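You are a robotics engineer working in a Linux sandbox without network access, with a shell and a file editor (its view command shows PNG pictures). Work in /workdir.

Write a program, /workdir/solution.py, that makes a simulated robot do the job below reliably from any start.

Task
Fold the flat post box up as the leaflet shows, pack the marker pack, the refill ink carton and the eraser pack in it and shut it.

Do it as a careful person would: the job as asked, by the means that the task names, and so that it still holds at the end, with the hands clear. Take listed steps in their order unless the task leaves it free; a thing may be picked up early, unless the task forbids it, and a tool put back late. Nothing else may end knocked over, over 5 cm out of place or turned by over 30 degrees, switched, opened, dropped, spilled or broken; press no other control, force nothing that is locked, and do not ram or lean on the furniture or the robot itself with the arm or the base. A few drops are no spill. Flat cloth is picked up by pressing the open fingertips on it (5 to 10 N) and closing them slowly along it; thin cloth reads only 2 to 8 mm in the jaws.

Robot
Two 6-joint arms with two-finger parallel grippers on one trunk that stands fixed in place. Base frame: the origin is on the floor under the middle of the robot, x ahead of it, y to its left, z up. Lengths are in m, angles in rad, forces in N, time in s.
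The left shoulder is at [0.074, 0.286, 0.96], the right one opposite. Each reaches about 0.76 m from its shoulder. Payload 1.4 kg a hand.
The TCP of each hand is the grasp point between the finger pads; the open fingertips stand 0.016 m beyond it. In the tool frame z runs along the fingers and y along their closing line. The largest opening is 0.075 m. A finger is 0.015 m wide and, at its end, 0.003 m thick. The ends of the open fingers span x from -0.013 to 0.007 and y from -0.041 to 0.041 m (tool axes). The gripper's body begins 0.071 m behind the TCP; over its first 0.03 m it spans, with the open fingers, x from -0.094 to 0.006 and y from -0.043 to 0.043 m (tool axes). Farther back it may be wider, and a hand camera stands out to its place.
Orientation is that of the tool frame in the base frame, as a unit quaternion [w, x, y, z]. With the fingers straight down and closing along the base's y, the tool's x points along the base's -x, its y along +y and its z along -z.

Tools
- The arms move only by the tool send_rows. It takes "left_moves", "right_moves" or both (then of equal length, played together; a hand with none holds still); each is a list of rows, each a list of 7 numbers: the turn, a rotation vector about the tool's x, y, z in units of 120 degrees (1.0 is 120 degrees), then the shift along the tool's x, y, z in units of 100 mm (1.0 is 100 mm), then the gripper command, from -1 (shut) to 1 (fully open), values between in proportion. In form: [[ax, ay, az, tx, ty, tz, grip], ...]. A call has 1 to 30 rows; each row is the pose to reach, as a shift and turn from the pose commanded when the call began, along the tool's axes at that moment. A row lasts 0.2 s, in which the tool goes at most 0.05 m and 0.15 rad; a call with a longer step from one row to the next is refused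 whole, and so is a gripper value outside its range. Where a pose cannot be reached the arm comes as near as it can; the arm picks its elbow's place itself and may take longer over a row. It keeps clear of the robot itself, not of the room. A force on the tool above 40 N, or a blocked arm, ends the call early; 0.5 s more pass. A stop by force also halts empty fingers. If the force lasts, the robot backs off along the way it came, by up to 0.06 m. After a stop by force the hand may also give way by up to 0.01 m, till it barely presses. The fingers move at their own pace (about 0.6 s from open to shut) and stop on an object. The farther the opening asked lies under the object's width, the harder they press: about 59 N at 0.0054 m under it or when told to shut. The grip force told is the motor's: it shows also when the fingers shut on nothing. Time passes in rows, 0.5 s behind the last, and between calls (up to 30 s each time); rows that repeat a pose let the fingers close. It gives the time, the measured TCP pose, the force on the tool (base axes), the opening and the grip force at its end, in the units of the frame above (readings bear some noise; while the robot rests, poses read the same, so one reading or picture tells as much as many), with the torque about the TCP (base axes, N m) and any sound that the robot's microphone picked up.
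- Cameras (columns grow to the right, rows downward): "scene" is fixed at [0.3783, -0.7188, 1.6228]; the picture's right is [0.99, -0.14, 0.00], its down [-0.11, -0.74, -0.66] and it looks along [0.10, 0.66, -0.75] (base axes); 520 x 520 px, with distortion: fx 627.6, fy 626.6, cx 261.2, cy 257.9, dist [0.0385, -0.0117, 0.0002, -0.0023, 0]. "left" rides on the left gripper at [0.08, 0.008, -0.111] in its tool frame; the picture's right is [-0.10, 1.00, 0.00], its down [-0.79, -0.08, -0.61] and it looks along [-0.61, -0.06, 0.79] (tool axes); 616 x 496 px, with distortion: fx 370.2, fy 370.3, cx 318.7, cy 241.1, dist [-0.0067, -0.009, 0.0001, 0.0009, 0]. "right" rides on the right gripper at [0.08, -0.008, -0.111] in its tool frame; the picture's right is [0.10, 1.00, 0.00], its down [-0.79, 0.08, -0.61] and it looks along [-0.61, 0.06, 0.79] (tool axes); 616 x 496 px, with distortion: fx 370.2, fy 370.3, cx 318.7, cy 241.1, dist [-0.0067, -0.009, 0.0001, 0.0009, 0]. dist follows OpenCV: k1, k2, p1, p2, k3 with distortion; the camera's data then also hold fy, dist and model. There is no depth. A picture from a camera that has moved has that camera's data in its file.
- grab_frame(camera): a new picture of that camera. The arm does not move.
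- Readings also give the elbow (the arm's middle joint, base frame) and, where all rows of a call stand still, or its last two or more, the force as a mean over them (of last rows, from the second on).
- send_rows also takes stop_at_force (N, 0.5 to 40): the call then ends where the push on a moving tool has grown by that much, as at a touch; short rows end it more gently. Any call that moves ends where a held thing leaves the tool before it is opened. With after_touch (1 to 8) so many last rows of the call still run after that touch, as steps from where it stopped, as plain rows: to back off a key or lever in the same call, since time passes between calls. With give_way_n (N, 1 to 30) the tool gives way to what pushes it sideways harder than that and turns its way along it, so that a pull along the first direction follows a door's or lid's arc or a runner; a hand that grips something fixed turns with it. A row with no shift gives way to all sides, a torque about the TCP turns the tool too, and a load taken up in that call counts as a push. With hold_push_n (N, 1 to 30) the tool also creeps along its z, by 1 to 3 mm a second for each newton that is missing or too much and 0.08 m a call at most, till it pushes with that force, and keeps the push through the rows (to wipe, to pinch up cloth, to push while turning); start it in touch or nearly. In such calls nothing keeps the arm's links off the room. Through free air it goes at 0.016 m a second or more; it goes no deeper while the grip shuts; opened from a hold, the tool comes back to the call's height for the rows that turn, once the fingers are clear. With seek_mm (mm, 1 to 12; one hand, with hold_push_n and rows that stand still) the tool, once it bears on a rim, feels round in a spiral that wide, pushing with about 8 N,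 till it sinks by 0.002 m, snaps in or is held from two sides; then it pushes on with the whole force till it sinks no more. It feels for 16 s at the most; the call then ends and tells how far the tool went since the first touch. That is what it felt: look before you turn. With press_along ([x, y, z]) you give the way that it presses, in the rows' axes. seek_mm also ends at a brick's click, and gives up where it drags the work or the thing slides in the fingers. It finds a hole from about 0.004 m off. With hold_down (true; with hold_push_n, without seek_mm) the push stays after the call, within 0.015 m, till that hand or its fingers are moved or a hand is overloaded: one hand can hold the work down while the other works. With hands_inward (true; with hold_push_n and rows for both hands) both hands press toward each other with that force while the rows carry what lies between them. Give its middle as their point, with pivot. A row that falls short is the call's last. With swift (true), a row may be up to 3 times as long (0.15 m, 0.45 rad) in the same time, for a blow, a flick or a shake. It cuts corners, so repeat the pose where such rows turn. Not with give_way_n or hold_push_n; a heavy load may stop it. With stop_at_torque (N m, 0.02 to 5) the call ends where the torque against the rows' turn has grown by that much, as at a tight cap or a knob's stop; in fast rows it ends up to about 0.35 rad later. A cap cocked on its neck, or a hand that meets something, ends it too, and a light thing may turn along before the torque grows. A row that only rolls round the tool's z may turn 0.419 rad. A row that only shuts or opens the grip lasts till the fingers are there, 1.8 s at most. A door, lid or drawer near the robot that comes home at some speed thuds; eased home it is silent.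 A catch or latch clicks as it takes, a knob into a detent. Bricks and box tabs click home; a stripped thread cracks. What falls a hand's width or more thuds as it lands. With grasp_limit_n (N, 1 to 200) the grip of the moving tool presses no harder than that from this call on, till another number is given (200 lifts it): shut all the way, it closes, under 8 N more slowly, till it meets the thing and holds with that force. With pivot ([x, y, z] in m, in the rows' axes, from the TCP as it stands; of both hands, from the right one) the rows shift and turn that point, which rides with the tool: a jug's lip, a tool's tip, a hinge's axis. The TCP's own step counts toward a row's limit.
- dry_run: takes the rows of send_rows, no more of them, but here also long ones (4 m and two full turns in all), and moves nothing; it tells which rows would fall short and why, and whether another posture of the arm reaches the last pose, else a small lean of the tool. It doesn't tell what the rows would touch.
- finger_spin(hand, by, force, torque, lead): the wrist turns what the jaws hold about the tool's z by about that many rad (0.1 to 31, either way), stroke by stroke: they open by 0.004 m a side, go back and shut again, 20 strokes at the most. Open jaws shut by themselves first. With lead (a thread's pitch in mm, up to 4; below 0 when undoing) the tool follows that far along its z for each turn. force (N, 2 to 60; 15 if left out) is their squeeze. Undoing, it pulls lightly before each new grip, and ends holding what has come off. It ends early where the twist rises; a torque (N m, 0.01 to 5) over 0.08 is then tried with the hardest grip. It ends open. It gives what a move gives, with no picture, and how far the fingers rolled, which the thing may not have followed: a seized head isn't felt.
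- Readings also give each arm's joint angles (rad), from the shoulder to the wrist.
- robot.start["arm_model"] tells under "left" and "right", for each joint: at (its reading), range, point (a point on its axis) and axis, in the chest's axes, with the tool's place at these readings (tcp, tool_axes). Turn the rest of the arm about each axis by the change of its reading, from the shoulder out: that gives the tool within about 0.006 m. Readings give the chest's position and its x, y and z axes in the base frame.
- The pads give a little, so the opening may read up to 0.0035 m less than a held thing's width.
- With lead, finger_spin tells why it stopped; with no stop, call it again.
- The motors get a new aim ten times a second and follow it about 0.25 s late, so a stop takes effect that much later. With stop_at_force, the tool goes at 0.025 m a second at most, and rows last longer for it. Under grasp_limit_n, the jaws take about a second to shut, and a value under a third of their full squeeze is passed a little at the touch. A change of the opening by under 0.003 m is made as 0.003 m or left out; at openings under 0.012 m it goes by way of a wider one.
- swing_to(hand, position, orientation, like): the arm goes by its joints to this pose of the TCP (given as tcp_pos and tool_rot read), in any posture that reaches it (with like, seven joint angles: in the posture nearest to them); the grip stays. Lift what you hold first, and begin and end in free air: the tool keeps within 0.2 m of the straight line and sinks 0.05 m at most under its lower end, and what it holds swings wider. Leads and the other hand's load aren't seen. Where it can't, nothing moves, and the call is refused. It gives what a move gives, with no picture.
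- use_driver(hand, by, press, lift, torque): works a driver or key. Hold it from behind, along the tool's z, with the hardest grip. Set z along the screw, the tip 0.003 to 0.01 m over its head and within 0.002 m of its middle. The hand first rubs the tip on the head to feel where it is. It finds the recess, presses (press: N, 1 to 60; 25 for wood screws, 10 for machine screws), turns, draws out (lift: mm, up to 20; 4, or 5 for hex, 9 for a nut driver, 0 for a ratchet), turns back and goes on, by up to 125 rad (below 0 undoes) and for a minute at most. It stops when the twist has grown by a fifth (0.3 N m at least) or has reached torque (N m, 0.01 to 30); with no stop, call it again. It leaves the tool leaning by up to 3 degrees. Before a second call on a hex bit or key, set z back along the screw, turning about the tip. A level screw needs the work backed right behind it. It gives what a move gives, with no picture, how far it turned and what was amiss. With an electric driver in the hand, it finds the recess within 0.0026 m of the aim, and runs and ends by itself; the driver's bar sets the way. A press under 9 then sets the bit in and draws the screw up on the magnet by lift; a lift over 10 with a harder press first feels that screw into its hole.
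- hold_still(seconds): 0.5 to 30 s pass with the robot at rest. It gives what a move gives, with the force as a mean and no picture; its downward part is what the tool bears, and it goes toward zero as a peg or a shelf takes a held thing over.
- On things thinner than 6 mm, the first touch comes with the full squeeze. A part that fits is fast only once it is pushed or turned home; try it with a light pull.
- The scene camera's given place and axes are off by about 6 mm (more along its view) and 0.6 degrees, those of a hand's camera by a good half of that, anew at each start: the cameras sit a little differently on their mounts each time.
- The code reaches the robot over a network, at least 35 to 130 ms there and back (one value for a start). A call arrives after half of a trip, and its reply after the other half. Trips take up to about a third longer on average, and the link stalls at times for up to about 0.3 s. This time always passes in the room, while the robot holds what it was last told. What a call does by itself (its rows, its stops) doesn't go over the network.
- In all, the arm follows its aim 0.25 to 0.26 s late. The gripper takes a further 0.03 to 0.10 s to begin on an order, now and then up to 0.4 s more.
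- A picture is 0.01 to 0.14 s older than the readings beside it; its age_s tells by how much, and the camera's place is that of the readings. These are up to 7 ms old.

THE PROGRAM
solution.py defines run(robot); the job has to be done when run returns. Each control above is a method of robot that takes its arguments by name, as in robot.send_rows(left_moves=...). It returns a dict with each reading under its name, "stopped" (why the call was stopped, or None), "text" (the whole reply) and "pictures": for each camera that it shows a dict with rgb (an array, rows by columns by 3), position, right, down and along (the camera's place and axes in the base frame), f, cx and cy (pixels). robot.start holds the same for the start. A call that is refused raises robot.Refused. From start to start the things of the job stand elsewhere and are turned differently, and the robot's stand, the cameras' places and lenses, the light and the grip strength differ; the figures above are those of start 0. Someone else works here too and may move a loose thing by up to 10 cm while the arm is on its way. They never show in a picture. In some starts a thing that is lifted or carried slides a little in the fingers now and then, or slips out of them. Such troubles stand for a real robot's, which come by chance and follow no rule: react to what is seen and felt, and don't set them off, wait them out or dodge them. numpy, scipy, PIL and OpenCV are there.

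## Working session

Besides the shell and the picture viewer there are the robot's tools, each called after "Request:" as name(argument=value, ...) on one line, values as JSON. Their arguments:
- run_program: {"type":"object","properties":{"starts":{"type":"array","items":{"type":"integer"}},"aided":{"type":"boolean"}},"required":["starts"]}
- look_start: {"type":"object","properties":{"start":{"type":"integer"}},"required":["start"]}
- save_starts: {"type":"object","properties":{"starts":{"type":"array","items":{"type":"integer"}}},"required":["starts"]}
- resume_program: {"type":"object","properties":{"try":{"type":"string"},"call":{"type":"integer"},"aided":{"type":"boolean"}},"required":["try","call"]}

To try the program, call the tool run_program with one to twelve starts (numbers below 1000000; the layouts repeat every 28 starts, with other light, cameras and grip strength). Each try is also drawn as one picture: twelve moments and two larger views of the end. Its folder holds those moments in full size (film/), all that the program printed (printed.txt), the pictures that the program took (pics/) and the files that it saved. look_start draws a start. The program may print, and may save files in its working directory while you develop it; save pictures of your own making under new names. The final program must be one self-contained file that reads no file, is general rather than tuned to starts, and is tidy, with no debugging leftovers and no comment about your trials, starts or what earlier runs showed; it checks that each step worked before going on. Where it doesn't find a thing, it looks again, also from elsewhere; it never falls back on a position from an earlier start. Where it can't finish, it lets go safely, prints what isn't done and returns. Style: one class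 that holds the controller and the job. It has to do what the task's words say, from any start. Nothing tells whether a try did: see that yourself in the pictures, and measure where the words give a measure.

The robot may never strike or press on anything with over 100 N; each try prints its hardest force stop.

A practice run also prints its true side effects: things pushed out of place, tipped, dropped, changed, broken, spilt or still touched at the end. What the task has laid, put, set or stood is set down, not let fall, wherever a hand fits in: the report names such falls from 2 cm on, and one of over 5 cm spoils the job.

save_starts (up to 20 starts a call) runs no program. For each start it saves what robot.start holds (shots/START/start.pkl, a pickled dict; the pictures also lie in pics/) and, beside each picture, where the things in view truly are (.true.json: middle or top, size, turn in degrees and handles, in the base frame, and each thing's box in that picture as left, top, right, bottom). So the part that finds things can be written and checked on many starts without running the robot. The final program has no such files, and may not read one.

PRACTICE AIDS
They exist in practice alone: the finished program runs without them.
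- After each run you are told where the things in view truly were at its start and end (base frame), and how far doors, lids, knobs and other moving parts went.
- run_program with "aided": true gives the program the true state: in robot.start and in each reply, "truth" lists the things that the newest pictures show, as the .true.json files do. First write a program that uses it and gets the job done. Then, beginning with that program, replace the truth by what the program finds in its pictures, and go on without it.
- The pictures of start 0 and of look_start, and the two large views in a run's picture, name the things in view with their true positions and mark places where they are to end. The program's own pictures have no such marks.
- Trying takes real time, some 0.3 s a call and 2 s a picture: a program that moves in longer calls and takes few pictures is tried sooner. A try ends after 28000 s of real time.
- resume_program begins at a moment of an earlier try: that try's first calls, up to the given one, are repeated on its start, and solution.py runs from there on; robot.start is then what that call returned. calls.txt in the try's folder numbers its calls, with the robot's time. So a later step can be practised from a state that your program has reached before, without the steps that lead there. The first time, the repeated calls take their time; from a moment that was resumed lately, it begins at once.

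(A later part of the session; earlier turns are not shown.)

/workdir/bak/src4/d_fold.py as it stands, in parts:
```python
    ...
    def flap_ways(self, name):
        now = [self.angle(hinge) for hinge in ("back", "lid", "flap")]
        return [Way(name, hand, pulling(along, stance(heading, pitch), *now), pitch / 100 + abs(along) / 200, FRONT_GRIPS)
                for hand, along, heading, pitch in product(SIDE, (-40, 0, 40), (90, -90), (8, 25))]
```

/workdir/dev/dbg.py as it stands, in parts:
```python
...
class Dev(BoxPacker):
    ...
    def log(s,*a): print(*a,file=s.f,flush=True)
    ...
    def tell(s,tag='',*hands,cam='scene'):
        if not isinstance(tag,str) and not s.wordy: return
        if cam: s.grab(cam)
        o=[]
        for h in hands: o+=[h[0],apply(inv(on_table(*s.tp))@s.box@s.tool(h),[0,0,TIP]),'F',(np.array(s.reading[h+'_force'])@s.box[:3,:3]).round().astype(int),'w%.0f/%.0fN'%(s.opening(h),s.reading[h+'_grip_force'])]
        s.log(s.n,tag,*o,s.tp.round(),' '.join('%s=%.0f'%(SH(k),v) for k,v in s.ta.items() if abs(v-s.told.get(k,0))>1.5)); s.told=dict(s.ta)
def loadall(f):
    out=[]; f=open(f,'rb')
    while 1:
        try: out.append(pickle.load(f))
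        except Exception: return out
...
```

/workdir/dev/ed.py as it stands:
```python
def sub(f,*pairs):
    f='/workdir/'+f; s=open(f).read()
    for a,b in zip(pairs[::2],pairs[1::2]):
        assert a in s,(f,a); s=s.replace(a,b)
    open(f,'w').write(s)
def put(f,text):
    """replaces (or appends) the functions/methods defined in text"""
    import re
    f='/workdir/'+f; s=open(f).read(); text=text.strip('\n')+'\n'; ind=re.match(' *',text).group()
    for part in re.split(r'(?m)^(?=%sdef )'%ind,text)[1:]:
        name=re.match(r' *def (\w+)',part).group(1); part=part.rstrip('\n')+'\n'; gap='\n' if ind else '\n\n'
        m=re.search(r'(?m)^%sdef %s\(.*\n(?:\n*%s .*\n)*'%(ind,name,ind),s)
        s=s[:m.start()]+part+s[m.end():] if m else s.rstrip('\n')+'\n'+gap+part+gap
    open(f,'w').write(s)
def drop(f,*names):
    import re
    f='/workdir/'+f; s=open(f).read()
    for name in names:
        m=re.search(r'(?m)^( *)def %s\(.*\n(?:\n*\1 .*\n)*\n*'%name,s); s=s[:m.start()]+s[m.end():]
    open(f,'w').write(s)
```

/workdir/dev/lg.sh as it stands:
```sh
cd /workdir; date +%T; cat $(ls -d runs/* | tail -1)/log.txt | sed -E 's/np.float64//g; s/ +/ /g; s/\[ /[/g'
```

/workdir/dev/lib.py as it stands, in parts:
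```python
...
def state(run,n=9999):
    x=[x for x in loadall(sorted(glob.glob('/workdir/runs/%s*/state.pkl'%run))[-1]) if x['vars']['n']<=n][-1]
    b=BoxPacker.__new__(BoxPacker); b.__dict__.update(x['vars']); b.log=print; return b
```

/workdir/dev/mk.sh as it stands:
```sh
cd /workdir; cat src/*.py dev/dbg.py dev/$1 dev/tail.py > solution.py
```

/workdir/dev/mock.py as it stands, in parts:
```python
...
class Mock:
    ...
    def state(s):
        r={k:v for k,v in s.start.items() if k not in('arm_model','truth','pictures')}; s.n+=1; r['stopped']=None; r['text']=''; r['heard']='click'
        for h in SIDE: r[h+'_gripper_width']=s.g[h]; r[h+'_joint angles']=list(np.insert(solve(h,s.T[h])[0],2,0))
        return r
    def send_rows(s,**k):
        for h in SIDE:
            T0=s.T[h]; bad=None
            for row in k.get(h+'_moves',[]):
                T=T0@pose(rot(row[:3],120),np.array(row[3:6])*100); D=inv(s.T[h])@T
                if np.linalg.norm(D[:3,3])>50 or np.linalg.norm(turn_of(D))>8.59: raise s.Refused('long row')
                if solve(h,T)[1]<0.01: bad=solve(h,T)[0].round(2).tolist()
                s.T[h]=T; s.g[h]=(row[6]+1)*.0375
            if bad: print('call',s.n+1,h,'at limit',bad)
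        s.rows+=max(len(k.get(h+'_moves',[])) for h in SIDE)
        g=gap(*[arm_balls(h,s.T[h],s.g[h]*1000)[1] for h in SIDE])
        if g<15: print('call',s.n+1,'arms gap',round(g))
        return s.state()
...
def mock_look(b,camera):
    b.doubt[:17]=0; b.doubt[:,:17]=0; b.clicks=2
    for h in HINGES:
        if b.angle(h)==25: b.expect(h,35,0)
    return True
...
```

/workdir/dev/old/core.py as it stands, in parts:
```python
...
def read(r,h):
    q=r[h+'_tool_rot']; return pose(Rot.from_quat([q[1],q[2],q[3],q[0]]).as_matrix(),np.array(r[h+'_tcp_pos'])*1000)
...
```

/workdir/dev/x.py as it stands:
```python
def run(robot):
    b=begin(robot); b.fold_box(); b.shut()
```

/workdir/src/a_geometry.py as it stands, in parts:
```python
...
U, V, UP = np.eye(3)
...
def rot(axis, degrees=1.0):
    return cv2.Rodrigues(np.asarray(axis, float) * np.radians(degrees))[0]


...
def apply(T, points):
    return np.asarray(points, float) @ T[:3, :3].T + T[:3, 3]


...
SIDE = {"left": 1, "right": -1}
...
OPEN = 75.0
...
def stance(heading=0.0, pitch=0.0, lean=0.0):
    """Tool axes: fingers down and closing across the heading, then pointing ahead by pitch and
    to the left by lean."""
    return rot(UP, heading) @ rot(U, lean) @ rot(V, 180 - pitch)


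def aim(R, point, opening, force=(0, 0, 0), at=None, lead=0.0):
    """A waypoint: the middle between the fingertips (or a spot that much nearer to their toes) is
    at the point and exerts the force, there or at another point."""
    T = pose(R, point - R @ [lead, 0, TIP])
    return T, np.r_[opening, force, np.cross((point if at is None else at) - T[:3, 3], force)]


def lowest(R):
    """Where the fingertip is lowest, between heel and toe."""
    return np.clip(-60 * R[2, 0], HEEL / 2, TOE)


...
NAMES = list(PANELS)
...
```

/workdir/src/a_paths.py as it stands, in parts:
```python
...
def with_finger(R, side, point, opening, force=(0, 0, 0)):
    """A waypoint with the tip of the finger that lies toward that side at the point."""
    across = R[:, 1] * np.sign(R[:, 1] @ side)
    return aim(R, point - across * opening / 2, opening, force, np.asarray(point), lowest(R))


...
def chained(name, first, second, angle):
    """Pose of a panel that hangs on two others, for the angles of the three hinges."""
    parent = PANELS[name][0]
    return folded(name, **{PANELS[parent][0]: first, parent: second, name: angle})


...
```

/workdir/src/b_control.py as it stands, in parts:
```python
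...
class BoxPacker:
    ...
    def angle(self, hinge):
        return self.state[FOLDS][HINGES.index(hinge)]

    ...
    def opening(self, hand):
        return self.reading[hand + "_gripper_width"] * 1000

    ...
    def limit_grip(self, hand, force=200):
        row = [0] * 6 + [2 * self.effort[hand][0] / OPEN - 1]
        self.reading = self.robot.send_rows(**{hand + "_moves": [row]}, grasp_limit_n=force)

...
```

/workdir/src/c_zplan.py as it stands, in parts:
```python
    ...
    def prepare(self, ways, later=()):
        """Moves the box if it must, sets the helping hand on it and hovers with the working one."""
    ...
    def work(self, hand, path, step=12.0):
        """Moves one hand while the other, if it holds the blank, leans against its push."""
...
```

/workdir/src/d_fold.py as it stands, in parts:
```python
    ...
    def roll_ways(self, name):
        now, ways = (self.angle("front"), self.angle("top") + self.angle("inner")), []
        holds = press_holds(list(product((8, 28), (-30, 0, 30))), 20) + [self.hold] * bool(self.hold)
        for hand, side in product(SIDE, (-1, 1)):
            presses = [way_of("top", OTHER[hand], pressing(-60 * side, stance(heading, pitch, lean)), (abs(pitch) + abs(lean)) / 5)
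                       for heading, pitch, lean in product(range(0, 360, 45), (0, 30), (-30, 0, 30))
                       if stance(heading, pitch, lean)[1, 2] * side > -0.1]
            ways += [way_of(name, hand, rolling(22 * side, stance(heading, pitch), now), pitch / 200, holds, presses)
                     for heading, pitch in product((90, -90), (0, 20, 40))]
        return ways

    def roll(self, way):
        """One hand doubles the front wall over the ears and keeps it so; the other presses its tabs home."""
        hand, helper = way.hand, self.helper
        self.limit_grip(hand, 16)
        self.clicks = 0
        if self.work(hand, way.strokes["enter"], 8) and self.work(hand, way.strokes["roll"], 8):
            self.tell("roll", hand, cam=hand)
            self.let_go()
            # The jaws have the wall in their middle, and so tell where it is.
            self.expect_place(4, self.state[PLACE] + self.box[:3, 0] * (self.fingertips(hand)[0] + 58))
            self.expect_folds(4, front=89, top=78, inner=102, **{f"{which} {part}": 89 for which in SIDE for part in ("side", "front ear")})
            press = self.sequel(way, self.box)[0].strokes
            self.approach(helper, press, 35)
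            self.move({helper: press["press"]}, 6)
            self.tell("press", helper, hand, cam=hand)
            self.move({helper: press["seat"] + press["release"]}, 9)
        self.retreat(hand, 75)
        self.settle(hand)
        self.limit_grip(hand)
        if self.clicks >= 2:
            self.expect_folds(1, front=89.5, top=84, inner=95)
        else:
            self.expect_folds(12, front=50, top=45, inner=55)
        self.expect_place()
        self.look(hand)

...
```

```bash
cd /workdir && cat > /tmp/e.py <<'E'
exec(open('/workdir/dev/ed.py').read())
put('src/a_paths.py','''
def rolling(along, R, front, now):
    """The back of one finger pushes the upper half of the front wall over and down; the other
    finger backs the wall, and the jaws squeeze both halves together."""
    def behind(front, over, opening, force=0, shift=(0, 0, 0)):
        point = apply(chained("inner", front, 0.55 * over, 0.45 * over), (-154, along, 0))
        return with_finger(R, U, point + shift, opening, rot(V, front + over) @ UP * force)

    def backing(u, opening, force):
        return with_finger(rot(V, -25) @ R, -U, (u, along, 26), opening, force * U)

    if now > 80:
        enter = [backing(-114, OPEN, 0), backing(-90, OPEN, 1), backing(-63, OPEN, 9), backing(-63, 48, 9)]
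    else:
        enter = [behind(front, now, 60, shift=(-24, 0, 0)), behind(front, now, 60, shift=(-6, 0, 0)),
                 behind(70, now + 8, 60, 3, (-4, 0, 0))]
        enter += [behind(90, over, 70, 6) for over in (20, 45, 70, 95, 118) if over > now + 15]
    return {"roll": enter + [behind(90, 147, 34, 6), behind(90, 165, 22, 3)]
            + [aim(R, np.array([-58, along, 14]), 0, -4 * UP, lead=lowest(R))] * 5}
''')
put('src/d_fold.py','''
    def fold(self, names, ways_for, act, done):
        """Works on these panels till each is done; that is judged more leniently with each try."""
        tries = dict.fromkeys(names, 0)
        while todo := [name for name in names if not done(name, 2 * tries[name])]:
            if max(tries[name] for name in todo) >= 6:
                raise RuntimeError("could not fold the " + " and the ".join(todo))
            options = [ways_for(name) for name in todo]
            way = self.prepare(sum(options, []), options)
            tries[way.name] += 1
            self.log(self.n, "==", way.name)
            act(way)

    def fold_box(self):
        def beyond(least, hinge=None):
            return lambda name, slack: self.angle(hinge or name) > least - slack

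        self.fold([which + " side" for which in SIDE], self.flat_ways, self.fold_flat, beyond(80))
        self.fold([name for name in NAMES if "ear" in name], self.ear_ways, self.fold_ear, beyond(78))
        self.fold(["front"], self.flat_ways, self.fold_flat, beyond(36))
        self.fold(["inner"], self.roll_ways, self.roll, lambda *_: self.clicks >= 2)
        self.fold(["back"], self.flat_ways, self.fold_flat, beyond(42, "flap"))
        self.fold([which + " wing" for which in SIDE], self.wing_ways, self.fold_wing, beyond(84))
''')
sub('src/d_fold.py','stance(heading, pitch), now)','stance(heading, pitch), *now)','self.work(hand, way.strokes["enter"], 8) and ','')
E
python /tmp/e.py; sh dev/mk.sh x.py; sed -i 's/; b.clicks=2//' dev/mock.py; sed -i "s/r\['heard'\]='click'/r['heard']='click'*(getattr(s,'lim',200)==16)/; s/^    def send_rows(s,\*\*k):/&\n        s.lim=k.get('grasp_limit_n',getattr(s,'lim',200))/" dev/mock.py; python dev/mock.py 065 242 | cut -c1-150 | tail -14
```

```text
255 == inner
carry to [424.  122.   91.7] left 0 
way back left [-0.2 -0.1 -1. ] [20.  30.   2.8] [ 0.4 -0.3 -0.9]
277 == back
way back left [-0.6 -0.1 -0.8] [20.  30.   2.8] [ 0.4 -0.3 -0.9]
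284 == back
carry to [549.   72.  151.7] left 0 
way right wing left [-0.5  0.6 -0.7] [-58  55  28] [-0.  -0.6 -0.8]
302 == right wing
way left wing left [-0.5 -0.5 -0.7] [-58  55  28] [-0.  -0.6 -0.8]
312 == left wing
carry to [499.   72.  103.7] left 2 
way lid left [-0.6 -0.  -0.8] [-55.5  40.   53. ] [ 0.6 -0.3 -0.8]
 mock ok 350 calls 235.6 s
```

Request:
resume_program(try="065_start0", call=242, aided=true)

```text
start 0: the program ran to its end; ended at 856 s after 157 calls; force stops 0; side effects: none; picture: runs/068_start0/film.png
truly, at the start (base frame, m): flat post box middle [0.441, 0.028, 0.741], turned -80.0 degrees; marker pack middle [0.481, -0.239, 0.758], turned 106.0 degrees; flat post box inside top [0.442, 0.029, 0.743], turned -80.0 degrees; refill ink carton middle [0.568, -0.238, 0.76], turned 99.0 degrees; eraser pack middle [0.639, -0.19, 0.757], turned 111.0 degrees; flat post box inner wall middle [0.303, 0.005, 0.741], turned to -0.0 degrees (shut 90.0, open 0.0); flat post box wall top middle [0.329, 0.009, 0.741], turned to -0.0 degrees (shut 90.0, open 0.0); flat post box front wall middle [0.356, 0.014, 0.741], turned to -0.0 degrees (shut 90.0, open 0.0); flat post box left front ear middle [0.335, 0.128, 0.741], turned to -0.0 degrees (shut 90.0, open 0.0); flat post box right front ear middle [0.374, -0.1, 0.741], turned to -0.0 degrees (shut 90.0, open 0.0); flat post box left side middle [0.421, 0.142, 0.741], turned to 0.0 degrees (shut 90.0, open 0.0); flat post box right side middle [0.46, -0.086, 0.741], turned to 0.0 degrees (shut 90.0, open 0.0); flat post box back wall middle [0.525, 0.043, 0.741], turned to -0.0 degrees (shut 90.0, open 0.0); flat post box left back ear middle [0.505, 0.156, 0.741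], turned to 0.0 degrees (shut 90.0, open 0.0); flat post box right back ear middle [0.544, -0.071, 0.741], turned to 0.0 degrees (shut 90.0, open 0.0); flat post box lid middle [0.605, 0.056, 0.741], turned to -0.0 degrees (shut 90.0, open 0.0)
truly, at the end (base frame, m): flat post box middle [0.475, 0.187, 0.742], turned -100.0 degrees; marker pack middle [0.481, -0.239, 0.758], turned 106.0 degrees; flat post box inside top [0.477, 0.186, 0.743], turned -100.0 degrees; refill ink carton middle [0.568, -0.238, 0.76], turned 99.0 degrees; eraser pack middle [0.639, -0.19, 0.757], turned 111.0 degrees; flat post box inner wall middle [0.393, 0.202, 0.796], turned to 47.3 degrees (shut 90.0, open 0.0); flat post box wall top middle [0.378, 0.204, 0.776], turned to 45.2 degrees (shut 90.0, open 0.0); flat post box right front ear middle [0.404, 0.131, 0.771], turned to 85.7 degrees (shut 90.0, open 0.0); flat post box front wall middle [0.396, 0.201, 0.757], turned to 39.6 degrees (shut 90.0, open 0.0); flat post box left front ear middle [0.424, 0.263, 0.769], turned to 78.6 degrees (shut 90.0, open 0.0); flat post box right side middle [0.458, 0.092, 0.765], turned to 78.5 degrees (shut 90.0, open 0.0); flat post box left side middle [0.492, 0.28, 0.766], turned to 83.3 degrees (shut 90.0, open 0.0); flat post box right back ear middle [0.525, 0.106, 0.77], turned to 80.2 degrees (shut 90.0, open 0.0); flat post box left back ear middle [0.548, 0.242, 0.768], turned to 83.3 degrees (shut 90.0, open 0.0); flat post box back wall middle [0.56, 0.171, 0.742], turned to -0.1 degrees (shut 90.0, open 0.0); flat post box right lid wing middle [0.623, 0.054, 0.742], turned to 1.3 degrees (shut 90.0, open 0.0)
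truly, parts that move: flat post box inner wall turns from 90 (shut) to 0 (open) degrees: -0 at the start, -0 to 72 on the way, 47.3 at the end; flat post box wall top turns from 90 (shut) to 0 (open) degrees: -0 at the start, -0 to 97.4 on the way, 45.2 at the end; flat post box front wall turns from 90 (shut) to 0 (open) degrees: -0 at the start, -0 to 89.6 on the way, 39.6 at the end; flat post box left front ear turns from 90 (shut) to 0 (open) degrees: -0 at the start, -0 to 92.2 on the way, 78.6 at the end; flat post box right front ear turns from 90 (shut) to 0 (open) degrees: -0 at the start, -0 to 92.2 on the way, 85.7 at the end; flat post box left side turns from 90 (shut) to 0 (open) degrees: 0 at the start, 0 to 90.3 on the way, 83.3 at the end; flat post box right side turns from 90 (shut) to 0 (open) degrees: 0 at the start, 0 to 90.3 on the way, 78.5 at the end; flat post box back wall turns from 90 (shut) to 0 (open) degrees: -0 at the start, -0.9 to 1.6 on the way, -0.1 at the end
```

```bash
cd /workdir && sh dev/lg.sh | grep -vE " (release|swing|stand|pull) " | cut -c1-150
```

```text
20:30:25
resumed 065_start0 242
carry to [428.4 120.7 -16.3] left 3 
way inner left [0. -0.6 -0.8] [8. 0. 2.8] [0.1 0.6 -0.8]
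258 look l 0.76 [-3.6 0.5 -1.2] 
259 == inner
263 roll l [-47. 16.6 15.5] F [7 1 0] w46/9N [429. 126. -17.] inner=33 top=94 front=88 lfe=90 rfe=90 ls=90 rs=90 rbe=80
266 look r 0.74 [1.6 0.1 -0.4] top=78(93) inner=102(42)
269 press r [-57.6 -63.3 50.8] F [0 -3 18] w0/42N l [-48.4 16. 12.8] F [2 1 0] w42/10N [417. 132. -17.] inner=42
273 look l 0.05 FAILED [3.4 -7.2 -1.7] front=50?(88) top=45?(96) inner=55?(41)
way inner left [0.3 -0.6 -0.7] [8. 0. 2.8] [0.1 0.6 -0.8]
277 look r 0.26 FAILED [-10.1 -25.7 -8.5] front=88(49) top=96(56) inner=41(22) ls=90(84)
282 look l 0.83 [-2.8 3.8 0.2] 
283 == inner
287 roll l [-84.3 18.9 11.5] F [2 1 -1] w38/10N [428. 166. -8.] inner=29 top=72 front=42 lfe=85 rfe=86 ls=84 rs=85
290 look r 0.46 [-23.3 6.1 3.2] front=89(40) top=78(72) inner=102(30) ls=89(84) lfe=89(84)
293 press r [-60.6 -60.8 67.3] F [-1 -6 20] w0/42N l [-86.2 19.1 10.1] F [1 1 -2] w37/14N [435. 169. -7.] inner=32 front=38 lfe=83
297 look l 0.78 [-4.5 0.4 -0.4] front=44(43) top=38?(56) inner=40?(22)
way inner left [0. -0.6 -0.8] [8. -30. 2.8] [0.4 0.5 -0.8]
306 look l 0.78 [-5.2 0.4 0.1] 
307 == inner
311 roll l [-47.5 12.2 16.1] F [3 0 0] w49/10N [444. 178. -6.] inner=39 top=80 front=82 lfe=89 rfe=89 ls=90 rs=90
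314 look r 0.73 [2.6 -1. -0.8] inner=102(42)
317 press r [-59.3 -62.3 51.4] F [1 -3 15] w0/42N l [-48.3 11.7 15.7] F [4 1 0] w49/14N [441. 180. -6.] inner=42
 ## 320 ['stopped in row 1 (left hand): the held thing left the tool; the commanded pose is now the measured one']
321 look l 0.78 [-2.6 1.1 -0.8] front=48(50) top=42?(36) inner=48?(50) ls=92(84)
way inner left [0.3 -0.6 -0.7] [8. 0. 2.8] [0.4 0.5 -0.8]
325 look r 0.77 [-2.5 -0.8 -0.4] inner=48?(50)
330 look l 0.83 [-2.9 -0.6 -0.4] inner=52?(50)
331 == inner
335 roll l [-85.2 11.1 9.1] F [2 2 0] w39/14N [474. 199. -2.] inner=56 top=52 front=40 lfe=86 rfe=86 ls=84 rs=85
338 look r 0.41 [-27.5 -4.4 1.5] front=89(40) top=78(51) inner=102(56)
341 press r [-60.9 -59.3 61.4] F [0 -4 18] w0/42N l [-85.2 11.9 8.5] F [2 1 -1] w40/16N [475. 202. -0.] inner=60
345 look l 0.81 [-4. 1.7 -0.2] front=42(42) top=44?(46) inner=53?(49) lfe=89(84)
way inner left [0.3 -0.6 -0.7] [8. -30. 2.8] [0.4 0.5 -0.8]
349 look r 0.79 [-3.3 -0.2 -0.4] top=42?(46)
354 look l 0.81 [-3.8 -1.4 -0.6] 
355 == inner
359 roll l [-86.1 8.5 9.2] F [1 3 0] w40/14N [494. 218. -2.] inner=56
362 look r 0.43 [-35.5 -5.2 -1.1] front=89(37) top=78(51) inner=102(51) ls=89(83) lfe=89(81) rs=94(79)
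365 press r [-46.5 -61.1 40.5] F [1 0 11] w0/42N l [-89.2 10.7 12.5] F [0 0 1] w34/14N [501. 221. 2.] inner=49 top=54 front=35 lfe=81 rs=79
369 look l 0.80 [-2.8 0.2 -0.4] front=40(40) top=41?(44) inner=49?(46)
carry to [448.8 170.7 -10.3] left 0 
372 look l 0.79 [-2.1 0. -0.4] top=40?(44) inner=50?(46)
376 look l 0.80 [-1. -0.5 0.2] top=42(44) lfe=77(86)
way inner left [0.3 -0.6 -0.7] [8. -30. 2.8] [0.4 0.5 -0.8]
384 look l 0.81 [-1.9 -3.3 -0.6] 
385 == inner
389 roll l [-85.5 6.9 11.8] F [1 1 0] w38/12N [465. 183. -14.] inner=55 top=51 front=38 lfe=84
392 look r 0.41 [-30.6 -1.6 2. ] front=89(38) top=78(51) inner=102(52) ls=89(84) lfe=89(83) rs=85(78)
395 press r [-60.7 -58.6 66.5] F [-1 -4 18] w0/45N l [-88.3 7.7 12.5] F [2 1 0] w35/14N [474. 187. -10.] inner=53 front=37 lfe=82
399 look l 0.83 [-4.2 -2.2 -0.6] front=40(40) top=41?(45) inner=52?(47)
CRASH RuntimeError('could not fold the inner') [('run', 1537), ('run', 1533), ('fold_box', 1354), ('fold', 1340)]
```

```bash
cd /workdir && cat > /tmp/e.py <<'E'
exec(open('/workdir/dev/ed.py').read())
put('src/a_paths.py','''
def rolling(along, R, front, now):
    """The back of one finger pushes the upper half of the front wall over and down; the other
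    finger backs the wall, and the jaws squeeze both halves together."""
    def behind(front, over, opening, force=0, shift=(0, 0, 0)):
        point = apply(chained("inner", front, 0.6 * over, 0.4 * over), (-144, along, 0))
        return with_finger(R, U, point + shift, opening, rot(V, front + 0.8 * over) @ UP * force)

    def backing(u, z, opening, force):
        return with_finger(rot(V, -33) @ R, -U, (u, along, z), opening, force * U)

    if now > 80:
        enter = [backing(-112, 26, OPEN, 0), backing(-85, 30, OPEN, 2), backing(-63, 37, OPEN, 7), backing(-63, 37, 36, 7)]
    else:
        enter = [behind(front, now, 60, shift=(-30, 0, 0)), behind(front, now, 60, shift=(-8, 0, 0)),
                 behind(70, now + 8, 60, 3, (-4, 0, 0))]
        enter += [behind(90, over, 66, 7) for over in (20, 45, 70, 95) if over > now + 15]
    return {"roll": enter + [behind(90, 118, 36 if now > 80 else 56, 9), behind(90, 135, 28, 9), behind(90, 160, 17, 6)]
            + [aim(R, np.array([-58, along, 22]), 0, -3 * UP, lead=lowest(R))] * 3}
''')
sub('src/d_fold.py','''        self.limit_grip(hand, 16)
        self.clicks = 0
        if self.work(hand, way.strokes["roll"], 8):
            self.tell("roll", hand, cam=hand)
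''','''        self.clicks = 0
        for point in way.strokes["roll"][-7:-2]:
            self.work(hand, way.strokes["roll"][:-6] if point is way.strokes["roll"][-7] else [point], 8); self.tell("roll", hand, cam=hand)
        if self.work(hand, way.strokes["roll"][-2:], 8) and 5 < self.opening(hand) < 14:
            self.limit_grip(hand, 20)
''')
E
python /tmp/e.py; sh dev/mk.sh x.py; python dev/mock.py 068 256 | cut -c1-150 | tail -3
```

```text
308 == inner
CRASH RuntimeError('could not fold the inner') [('run', 1538), ('run', 1534), ('fold_box', 1355), ('fold', 1341)]
 mock ok 316 calls 72.6 s
```

```bash
cd /workdir && sed -i "s/getattr(s,'lim',200)==16/getattr(s,'lim',200)==20/; s/s.g\[h\]=(row\[6\]+1)\*.0375/s.g[h]=max((row[6]+1)*.0375,.008)/" dev/mock.py; python dev/mock.py 068 256 | cut -c1-150 | tail -2
```

```text
way lid left [-0.6 -0.  -0.8] [-55.5  40.   53. ] [ 0.5 -0.5 -0.7]
 mock ok 358 calls 205.6 s
```

Request:
resume_program(try="068_start0", call=256, aided=true)

```text
start 0: the program ran to its end; ended at 528 s after 0 calls; force stops 0; side effects: post box is still touched; picture: runs/069_start0/film.png
truly, at the start (base frame, m): flat post box middle [0.441, 0.028, 0.741], turned -80.0 degrees; marker pack middle [0.481, -0.239, 0.758], turned 106.0 degrees; flat post box inside top [0.442, 0.029, 0.743], turned -80.0 degrees; refill ink carton middle [0.568, -0.238, 0.76], turned 99.0 degrees; eraser pack middle [0.639, -0.19, 0.757], turned 111.0 degrees; flat post box inner wall middle [0.303, 0.005, 0.741], turned to -0.0 degrees (shut 90.0, open 0.0); flat post box wall top middle [0.329, 0.009, 0.741], turned to -0.0 degrees (shut 90.0, open 0.0); flat post box front wall middle [0.356, 0.014, 0.741], turned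 to -0.0 degrees (shut 90.0, open 0.0); flat post box left front ear middle [0.335, 0.128, 0.741], turned to -0.0 degrees (shut 90.0, open 0.0); flat post box right front ear middle [0.374, -0.1, 0.741], turned to -0.0 degrees (shut 90.0, open 0.0); flat post box left side middle [0.421, 0.142, 0.741], turned to 0.0 degrees (shut 90.0, open 0.0); flat post box right side middle [0.46, -0.086, 0.741], turned to 0.0 degrees (shut 90.0, open 0.0); flat post box back wall middle [0.525, 0.043, 0.741], turned to -0.0 degrees (shut 90.0, open 0.0); flat post box left back ear middle [0.505, 0.156, 0.741], turned to 0.0 degrees (shut 90.0, open 0.0); flat post box right back ear middle [0.544, -0.071, 0.741], turned to 0.0 degrees (shut 90.0, open 0.0); flat post box lid middle [0.605, 0.056, 0.741], turned to -0.0 degrees (shut 90.0, open 0.0)
truly, at the end (base frame, m): flat post box middle [0.429, 0.124, 0.741], turned -107.0 degrees; marker pack middle [0.481, -0.239, 0.758], turned 106.0 degrees; flat post box inside top [0.431, 0.124, 0.743], turned -107.0 degrees; refill ink carton middle [0.568, -0.238, 0.76], turned 99.0 degrees; eraser pack middle [0.639, -0.19, 0.757], turned 111.0 degrees; flat post box back wall middle [0.511, 0.099, 0.741], turned to 0.0 degrees (shut 90.0, open 0.0); flat post box right back ear middle [0.469, 0.041, 0.769], turned to 80.2 degrees (shut 90.0, open 0.0); flat post box left back ear middle [0.507, 0.171, 0.768], turned to 83.4 degrees (shut 90.0, open 0.0); flat post box right side middle [0.402, 0.033, 0.765], turned to 82.1 degrees (shut 90.0, open 0.0); flat post box front wall middle [0.353, 0.147, 0.758], turned to 42.5 degrees (shut 90.0, open 0.0); flat post box right front ear middle [0.352, 0.079, 0.769], turned to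 85.8 degrees (shut 90.0, open 0.0); flat post box left side middle [0.456, 0.214, 0.766], turned to 84.1 degrees (shut 90.0, open 0.0); flat post box left front ear middle [0.39, 0.204, 0.768], turned to 86.0 degrees (shut 90.0, open 0.0); flat post box wall top middle [0.335, 0.153, 0.777], turned to 24.6 degrees (shut 90.0, open 0.0); flat post box inner wall middle [0.326, 0.155, 0.803], turned to 3.9 degrees (shut 90.0, open 0.0); flat post box lid middle [0.588, 0.076, 0.742], turned to 0.0 degrees (shut 90.0, open 0.0)
truly, parts that move: flat post box inner wall turns from 90 (shut) to 0 (open) degrees: -0 at the start, -0 to 3.9 on the way, 3.9 at the end; flat post box wall top turns from 90 (shut) to 0 (open) degrees: -0 at the start, -0 to 24.6 on the way, 24.6 at the end; flat post box front wall turns from 90 (shut) to 0 (open) degrees: -0 at the start, -0 to 43.8 on the way, 42.5 at the end; flat post box left front ear turns from 90 (shut) to 0 (open) degrees: -0 at the start, -0 to 86.4 on the way, 86 at the end; flat post box right front ear turns from 90 (shut) to 0 (open) degrees: -0 at the start, -0 to 86.1 on the way, 85.8 at the end; flat post box left side turns from 90 (shut) to 0 (open) degrees: 0 at the start, 0 to 89.8 on the way, 84.1 at the end; flat post box right side turns from 90 (shut) to 0 (open) degrees: 0 at the start, 0 to 84.7 on the way, 82.1 at the end; flat post box back wall turns from 90 (shut) to 0 (open) degrees: -0 at the start, -0 to 0.2 on the way, 0 at the end
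```

```bash
cd /workdir && sh dev/lg.sh | grep -vE " (release|swing|stand|pull) " | cut -c1-140 | head -70
```

```text
20:37:41
CRASH Exception('NO STATE') [('run', 1538), ('run', 1534), ('begin', 1517), ('__init__', 1476)]
```

```bash
cd /workdir && sed -n '10,17p' runs/068*/calls.txt | cut -c1-60; python - <<'E'
exec(open('/workdir/dev/lib.py').read())
print([(x['vars']['n'],x['time']) for x in loadall(glob.glob('/workdir/runs/068*/state.pkl')[0])[9:16]])
E
wc -l runs/068*/calls.txt; sed -n '255,257p' runs/068*/calls.txt | cut -c1-60
```

```text
10 21.9 s send_rows
11 23.5 s send_rows
12 27.6 s send_rows
13 28.8 s send_rows
14 29.8 s send_rows
15 30.7 s send_rows
16 31.7 s send_rows
17 32.7 s send_rows
[(252, 516.4), (253, 516.4), (254, 517.5), (255, 521.5), (257, 530.1), (258, 530.1), (259, 531.6)]
399 runs/068_start0/calls.txt
255 521.5 s send_rows
256 528.2 s send_rows
257 530.1 s send_rows
```

Request:
resume_program(try="068_start0", call=258, aided=true)

```text
start 0: the program ran to its end; ended at 968 s after 250 calls; force stops 0; side effects: post box lid is still touched; picture: runs/070_start0/film.png
truly, at the start (base frame, m): flat post box middle [0.441, 0.028, 0.741], turned -80.0 degrees; marker pack middle [0.481, -0.239, 0.758], turned 106.0 degrees; flat post box inside top [0.442, 0.029, 0.743], turned -80.0 degrees; refill ink carton middle [0.568, -0.238, 0.76], turned 99.0 degrees; eraser pack middle [0.639, -0.19, 0.757], turned 111.0 degrees; flat post box inner wall middle [0.303, 0.005, 0.741], turned to -0.0 degrees (shut 90.0, open 0.0); flat post box wall top middle [0.329, 0.009, 0.741], turned to -0.0 degrees (shut 90.0, open 0.0); flat post box front wall middle [0.356, 0.014, 0.741], turned to -0.0 degrees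 (shut 90.0, open 0.0); flat post box left front ear middle [0.335, 0.128, 0.741], turned to -0.0 degrees (shut 90.0, open 0.0); flat post box right front ear middle [0.374, -0.1, 0.741], turned to -0.0 degrees (shut 90.0, open 0.0); flat post box left side middle [0.421, 0.142, 0.741], turned to 0.0 degrees (shut 90.0, open 0.0); flat post box right side middle [0.46, -0.086, 0.741], turned to 0.0 degrees (shut 90.0, open 0.0); flat post box back wall middle [0.525, 0.043, 0.741], turned to -0.0 degrees (shut 90.0, open 0.0); flat post box left back ear middle [0.505, 0.156, 0.741], turned to 0.0 degrees (shut 90.0, open 0.0); flat post box right back ear middle [0.544, -0.071, 0.741], turned to 0.0 degrees (shut 90.0, open 0.0); flat post box lid middle [0.605, 0.056, 0.741], turned to -0.0 degrees (shut 90.0, open 0.0)
truly, at the end (base frame, m): flat post box middle [0.544, 0.004, 0.742], turned 22.0 degrees; marker pack middle [0.481, -0.239, 0.758], turned 106.0 degrees; flat post box inside top [0.544, 0.006, 0.743], turned 22.0 degrees; refill ink carton middle [0.568, -0.238, 0.76], turned 99.0 degrees; eraser pack middle [0.639, -0.19, 0.757], turned 111.0 degrees; flat post box lid middle [0.507, 0.098, 0.836], turned to 25.0 degrees (shut 90.0, open 0.0); flat post box lid flap middle [0.508, 0.095, 0.905], turned to 57.4 degrees (shut 90.0, open 0.0); flat post box left lid wing middle [0.432, 0.05, 0.842], turned to 88.9 degrees (shut 90.0, open 0.0); flat post box wall top middle [0.566, -0.05, 0.79], turned to 77.9 degrees (shut 90.0, open 0.0); flat post box back wall middle [0.516, 0.075, 0.761], turned to 53.7 degrees (shut 90.0, open 0.0); flat post box left front ear middle [0.508, -0.073, 0.766], turned to 89.6 degrees (shut 90.0, open 0.0);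 flat post box left back ear middle [0.462, 0.036, 0.766], turned to 87.1 degrees (shut 90.0, open 0.0); flat post box inner wall middle [0.565, -0.046, 0.767], turned to 101.1 degrees (shut 90.0, open 0.0); flat post box right lid wing middle [0.598, 0.118, 0.842], turned to 71.6 degrees (shut 90.0, open 0.0); flat post box front wall middle [0.567, -0.053, 0.766], turned to 89.5 degrees (shut 90.0, open 0.0); flat post box right back ear middle [0.583, 0.084, 0.766], turned to 86.2 degrees (shut 90.0, open 0.0)
truly, parts that move: flat post box inner wall turns from 90 (shut) to 0 (open) degrees: -0 at the start, -0 to 108.7 on the way, 101.1 at the end; flat post box wall top turns from 90 (shut) to 0 (open) degrees: -0 at the start, -0 to 98.1 on the way, 77.9 at the end; flat post box front wall turns from 90 (shut) to 0 (open) degrees: -0 at the start, -0 to 90.9 on the way, 89.5 at the end; flat post box left front ear turns from 90 (shut) to 0 (open) degrees: -0 at the start, -0 to 98.1 on the way, 89.6 at the end; flat post box right front ear turns from 90 (shut) to 0 (open) degrees: -0 at the start, -0 to 98.2 on the way, 90.8 at the end; flat post box left side turns from 90 (shut) to 0 (open) degrees: 0 at the start, 0 to 90.5 on the way, 89.8 at the end; flat post box right side turns from 90 (shut) to 0 (open) degrees: 0 at the start, 0 to 90.5 on the way, 88.7 at the end; flat post box back wall turns from 90 (shut) to 0 (open) degrees: -0 at the start, -0.8 to 90.7 on the way, 53.7 at the end
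```

```bash
cd /workdir && sh dev/lg.sh | grep -vE " (release|swing|stand|pull) " | cut -c1-140 | head -70
```

```text
20:48:07
resumed 068_start0 258
way inner left [0. -0.6 -0.8] [8. 0. 2.8] [0.1 0.6 -0.8]
260 look l 0.77 [-3.7 1.9 -1.1] 
261 == inner
263 roll l [-63.7 18.1 56.5] F [-3 1 7] w66/0N [430. 125. -17.] inner=21 top=69 front=91 lfe=98 rfe=98 ls=86 rbe=80
265 roll l [-57.6 18.6 37.1] F [1 1 5] w57/1N [430. 125. -17.] top=97 lfe=93 rfe=93 ls=90 rs=90
267 roll l [-55.9 17.5 27.3] F [-1 1 6] w28/2N [430. 125. -17.] inner=46
269 roll l [-59.7 17.7 26.7] F [3 3 10] w19/28N [430. 125. -17.] inner=64 top=94
271 roll l [-59.6 17.8 27.5] F [3 4 1] w16/58N [430. 125. -17.] inner=84 top=81
275 look l 0.83 [-4. 1.8 0.1] front=53(52) top=45?(52) inner=51?(43)
way inner left [0.4 -0.6 -0.6] [8. 0. 2.8] [0.1 0.6 -0.8]
278 == inner
280 roll l [-52.1 16.7 51.9] F [0 1 0] w36/1N [435. 128. -18.] inner=43 top=51 lfe=95 rfe=96 ls=84 rs=85
282 roll l [-59.2 14.7 28.2] F [-5 -1 3] w36/0N [435. 128. -18.] inner=69 top=78 front=88 lfe=89 rfe=89 ls=88 rs=88
284 roll l [-62.5 14.7 18. ] F [-4 -1 5] w28/1N [435. 128. -18.] inner=76 top=87
286 roll l [-59.5 14.7 18. ] F [6 3 7] w18/15N [435. 128. -18.] inner=88 top=78
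288 roll l [-63. 15.8 18.5] F [6 2 -2] w8/52N [435. 128. -18.] inner=108 top=72
293 look r 0.82 [-1.8 -0.1 -0.2] top=78(72) inner=102(108)
296 press r [-61.6 -63.9 52.7] F [-1 -5 17] w0/42N l [-63.3 15.4 19.1] F [5 2 -3] w9/20N [434. 129. -18.] 
300 look l 0.59 [-3.7 -0.8 -0.3] front=50?(90) top=45?(78) inner=55?(100)
way inner left [0.4 -0.6 -0.6] [8. 0. 2.8] [0.1 0.6 -0.8]
309 look l 0.00 FAILED [-2.2 -3. -0.5] 
310 == inner
312 roll l [-52.4 14.8 53.7] F [-2 2 1] w36/1N [440. 132. -19.] inner=100 top=79
314 roll l [-74.5 13.1 21.5] F [-7 -2 2] w36/0N [441. 133. -19.] 
316 roll l [-71.4 13.4 14.1] F [0 0 3] w28/0N [441. 133. -19.] 
 ## 317 ['heard: click, click']
318 roll l [-68.1 12.8 9.3] F [2 1 2] w17/1N [440. 133. -19.] 
320 roll l [-62.9 14.8 9.7] F [5 0 -6] w8/59N [440. 133. -19.] 
328 press r [-62. -64.7 52.1] F [0 -5 16] w0/42N l [-63.1 13.7 11.4] F [4 2 -5] w9/21N [437. 136. -19.] 
332 look l 0.81 [-3.4 0.2 -0.2] 
carry to [432.4 86.7 89.4] left 0 
335 look l 0.80 [-3.1 -1.6 -0.2] 
way back left [-0.2 -0.1 -1. ] [20. 0. 2.8] [0.4 -0.3 -0.9]
348 == back
363 9/6:0 11/6:0 13/7:0 14/11:7 13/8:21 14/9:35 14/9:49 14/9:63 14/8:78 15/8:94 16/6:111 16/5:131 16/2:149 l [136.4 -0.8 153.6] F [5 0 8] w4
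365 look l 0.83 [-1.7 -2. 0.1] back=-1(0) lid=31(30) flap=1
way back left [-0.6 -0.1 -0.8] [20. 0. 2.8] [0.4 -0.3 -0.9]
368 == back
371 grip l [220.6 -5.5 78.7] F [3 -5 0] w2/59N [437. 92. 89.] lid=30 flap=23
373 raise l [124.5 -6. 173.2] F [0 -1 -11] w2/59N [438. 94. 89.] back=50 lbe=86 rbe=86 lid=26 flap=-0
375 turn l [211.6 -5.4 24. ] F [2 4 5] w2/59N [439. 96. 89.] back=0 lid=-0 flap=112
378 look l 0.69 [-3.1 0.8 -0.1] back=3(6) lid=13(10) flap=57(57) rbe=81(86)
carry to [560.8 71.6 148.8] left 0 
382 look l 0.65 [0.9 -3.9 -0.6] 
386 look l 0.79 [-1.7 -3.2 0.3] 
way left wing left [-0.2 -0.7 -0.7] [-58 55 28] [-0. -0.6 -0.8]
389 look r 0.75 [-2.1 -3.4 0.4] 
 ## 392 ['left hand out of reach, approached as far as the arm can: row 18 (row 18: the arm would meet the other arm; sh']
 ## 394 ['left hand out of reach, approached as far as the arm can: row 1 (row 1: the arm would meet the other arm; shor']
394 == left wing
397 grip l [173.9 105.4 43.7] F [4 0 -1] w2/59N [566. 74. 149.] inner=102 lw=40
406 press l [175.7 50.1 6.4] F [-3 0 18] w27/0N [568. 75. 148.] lw=169
409 look l 0.76 [-2. -1.6 0.3] back=2(4) lid=11(9) lw=87(89)
way right wing left [-0.7 0.5 -0.6] [-58 55 28] [-0. -0.6 -0.8]
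412 == right wing
415 grip l [169.9 -111.7 36.4] F [-1 -3 -3] w7/8N [567. 75. 149.] rw=27
424 press l [171.5 -53.8 6.4] F [4 1 17] w28/0N [567. 76. 149.] rw=152
427 look l 0.76 [-3.7 0.8 -0.3] back=1 lid=13(8) rw=82(80)
carry to [514.3 52.2 112.9] left 2 
431 look l 0.79 [-0.1 -4.6 0.5] 
way lid left [-0.6 -0. -0.8] [-55.5 0. 53. ] [0.5 -0.5 -0.7]
453 half l [28.1 6.1 89.4] F [10 0 14] w0/42N r [-55. -2.1 52.8] F [-4 7 18] w7/0N [518. 53. 112.] back=88 lbe=90 lid=44 rw=71
470 free l [29.9 6.3 85.2] F [6 1 19] w0/42N r [-87.4 25.3 105.4] F [0 -7 -2] w8/0N [518. 53. 112.] back=91 lbe=92 rbe=93 lid=42
487 look r 0.48 [-2.4 -2.1 -1.3] lid=46(42) flap=54(57) lbe=85(90) rw=81(72)
499 low l [57.5 4. 57.1] F [4 1 13] w0/43N r [-71.9 38.4 70.6] F [-1 -1 2] w0/45N [533. 23. 112.] lbe=90 rbe=91 flap=58
503 tuck l [78.7 16. 17.8] F [1 -1 2] w0/42N r [-15.9 39.4 69.7] F [0 2 3] w0/45N [537. 18. 109.] back=62 lbe=88 rbe=87 lid=47 flap=84
507 look r 0.00 FAILED [-22. 34.4 0. ] back=88?(54) lid=88?(25) flap=88?(57)
508 end l [105.8 17.6 92.1] F [-1 0 -3] w0/43N [544. 4. 112.] back=54 lid=25 flap=57
```

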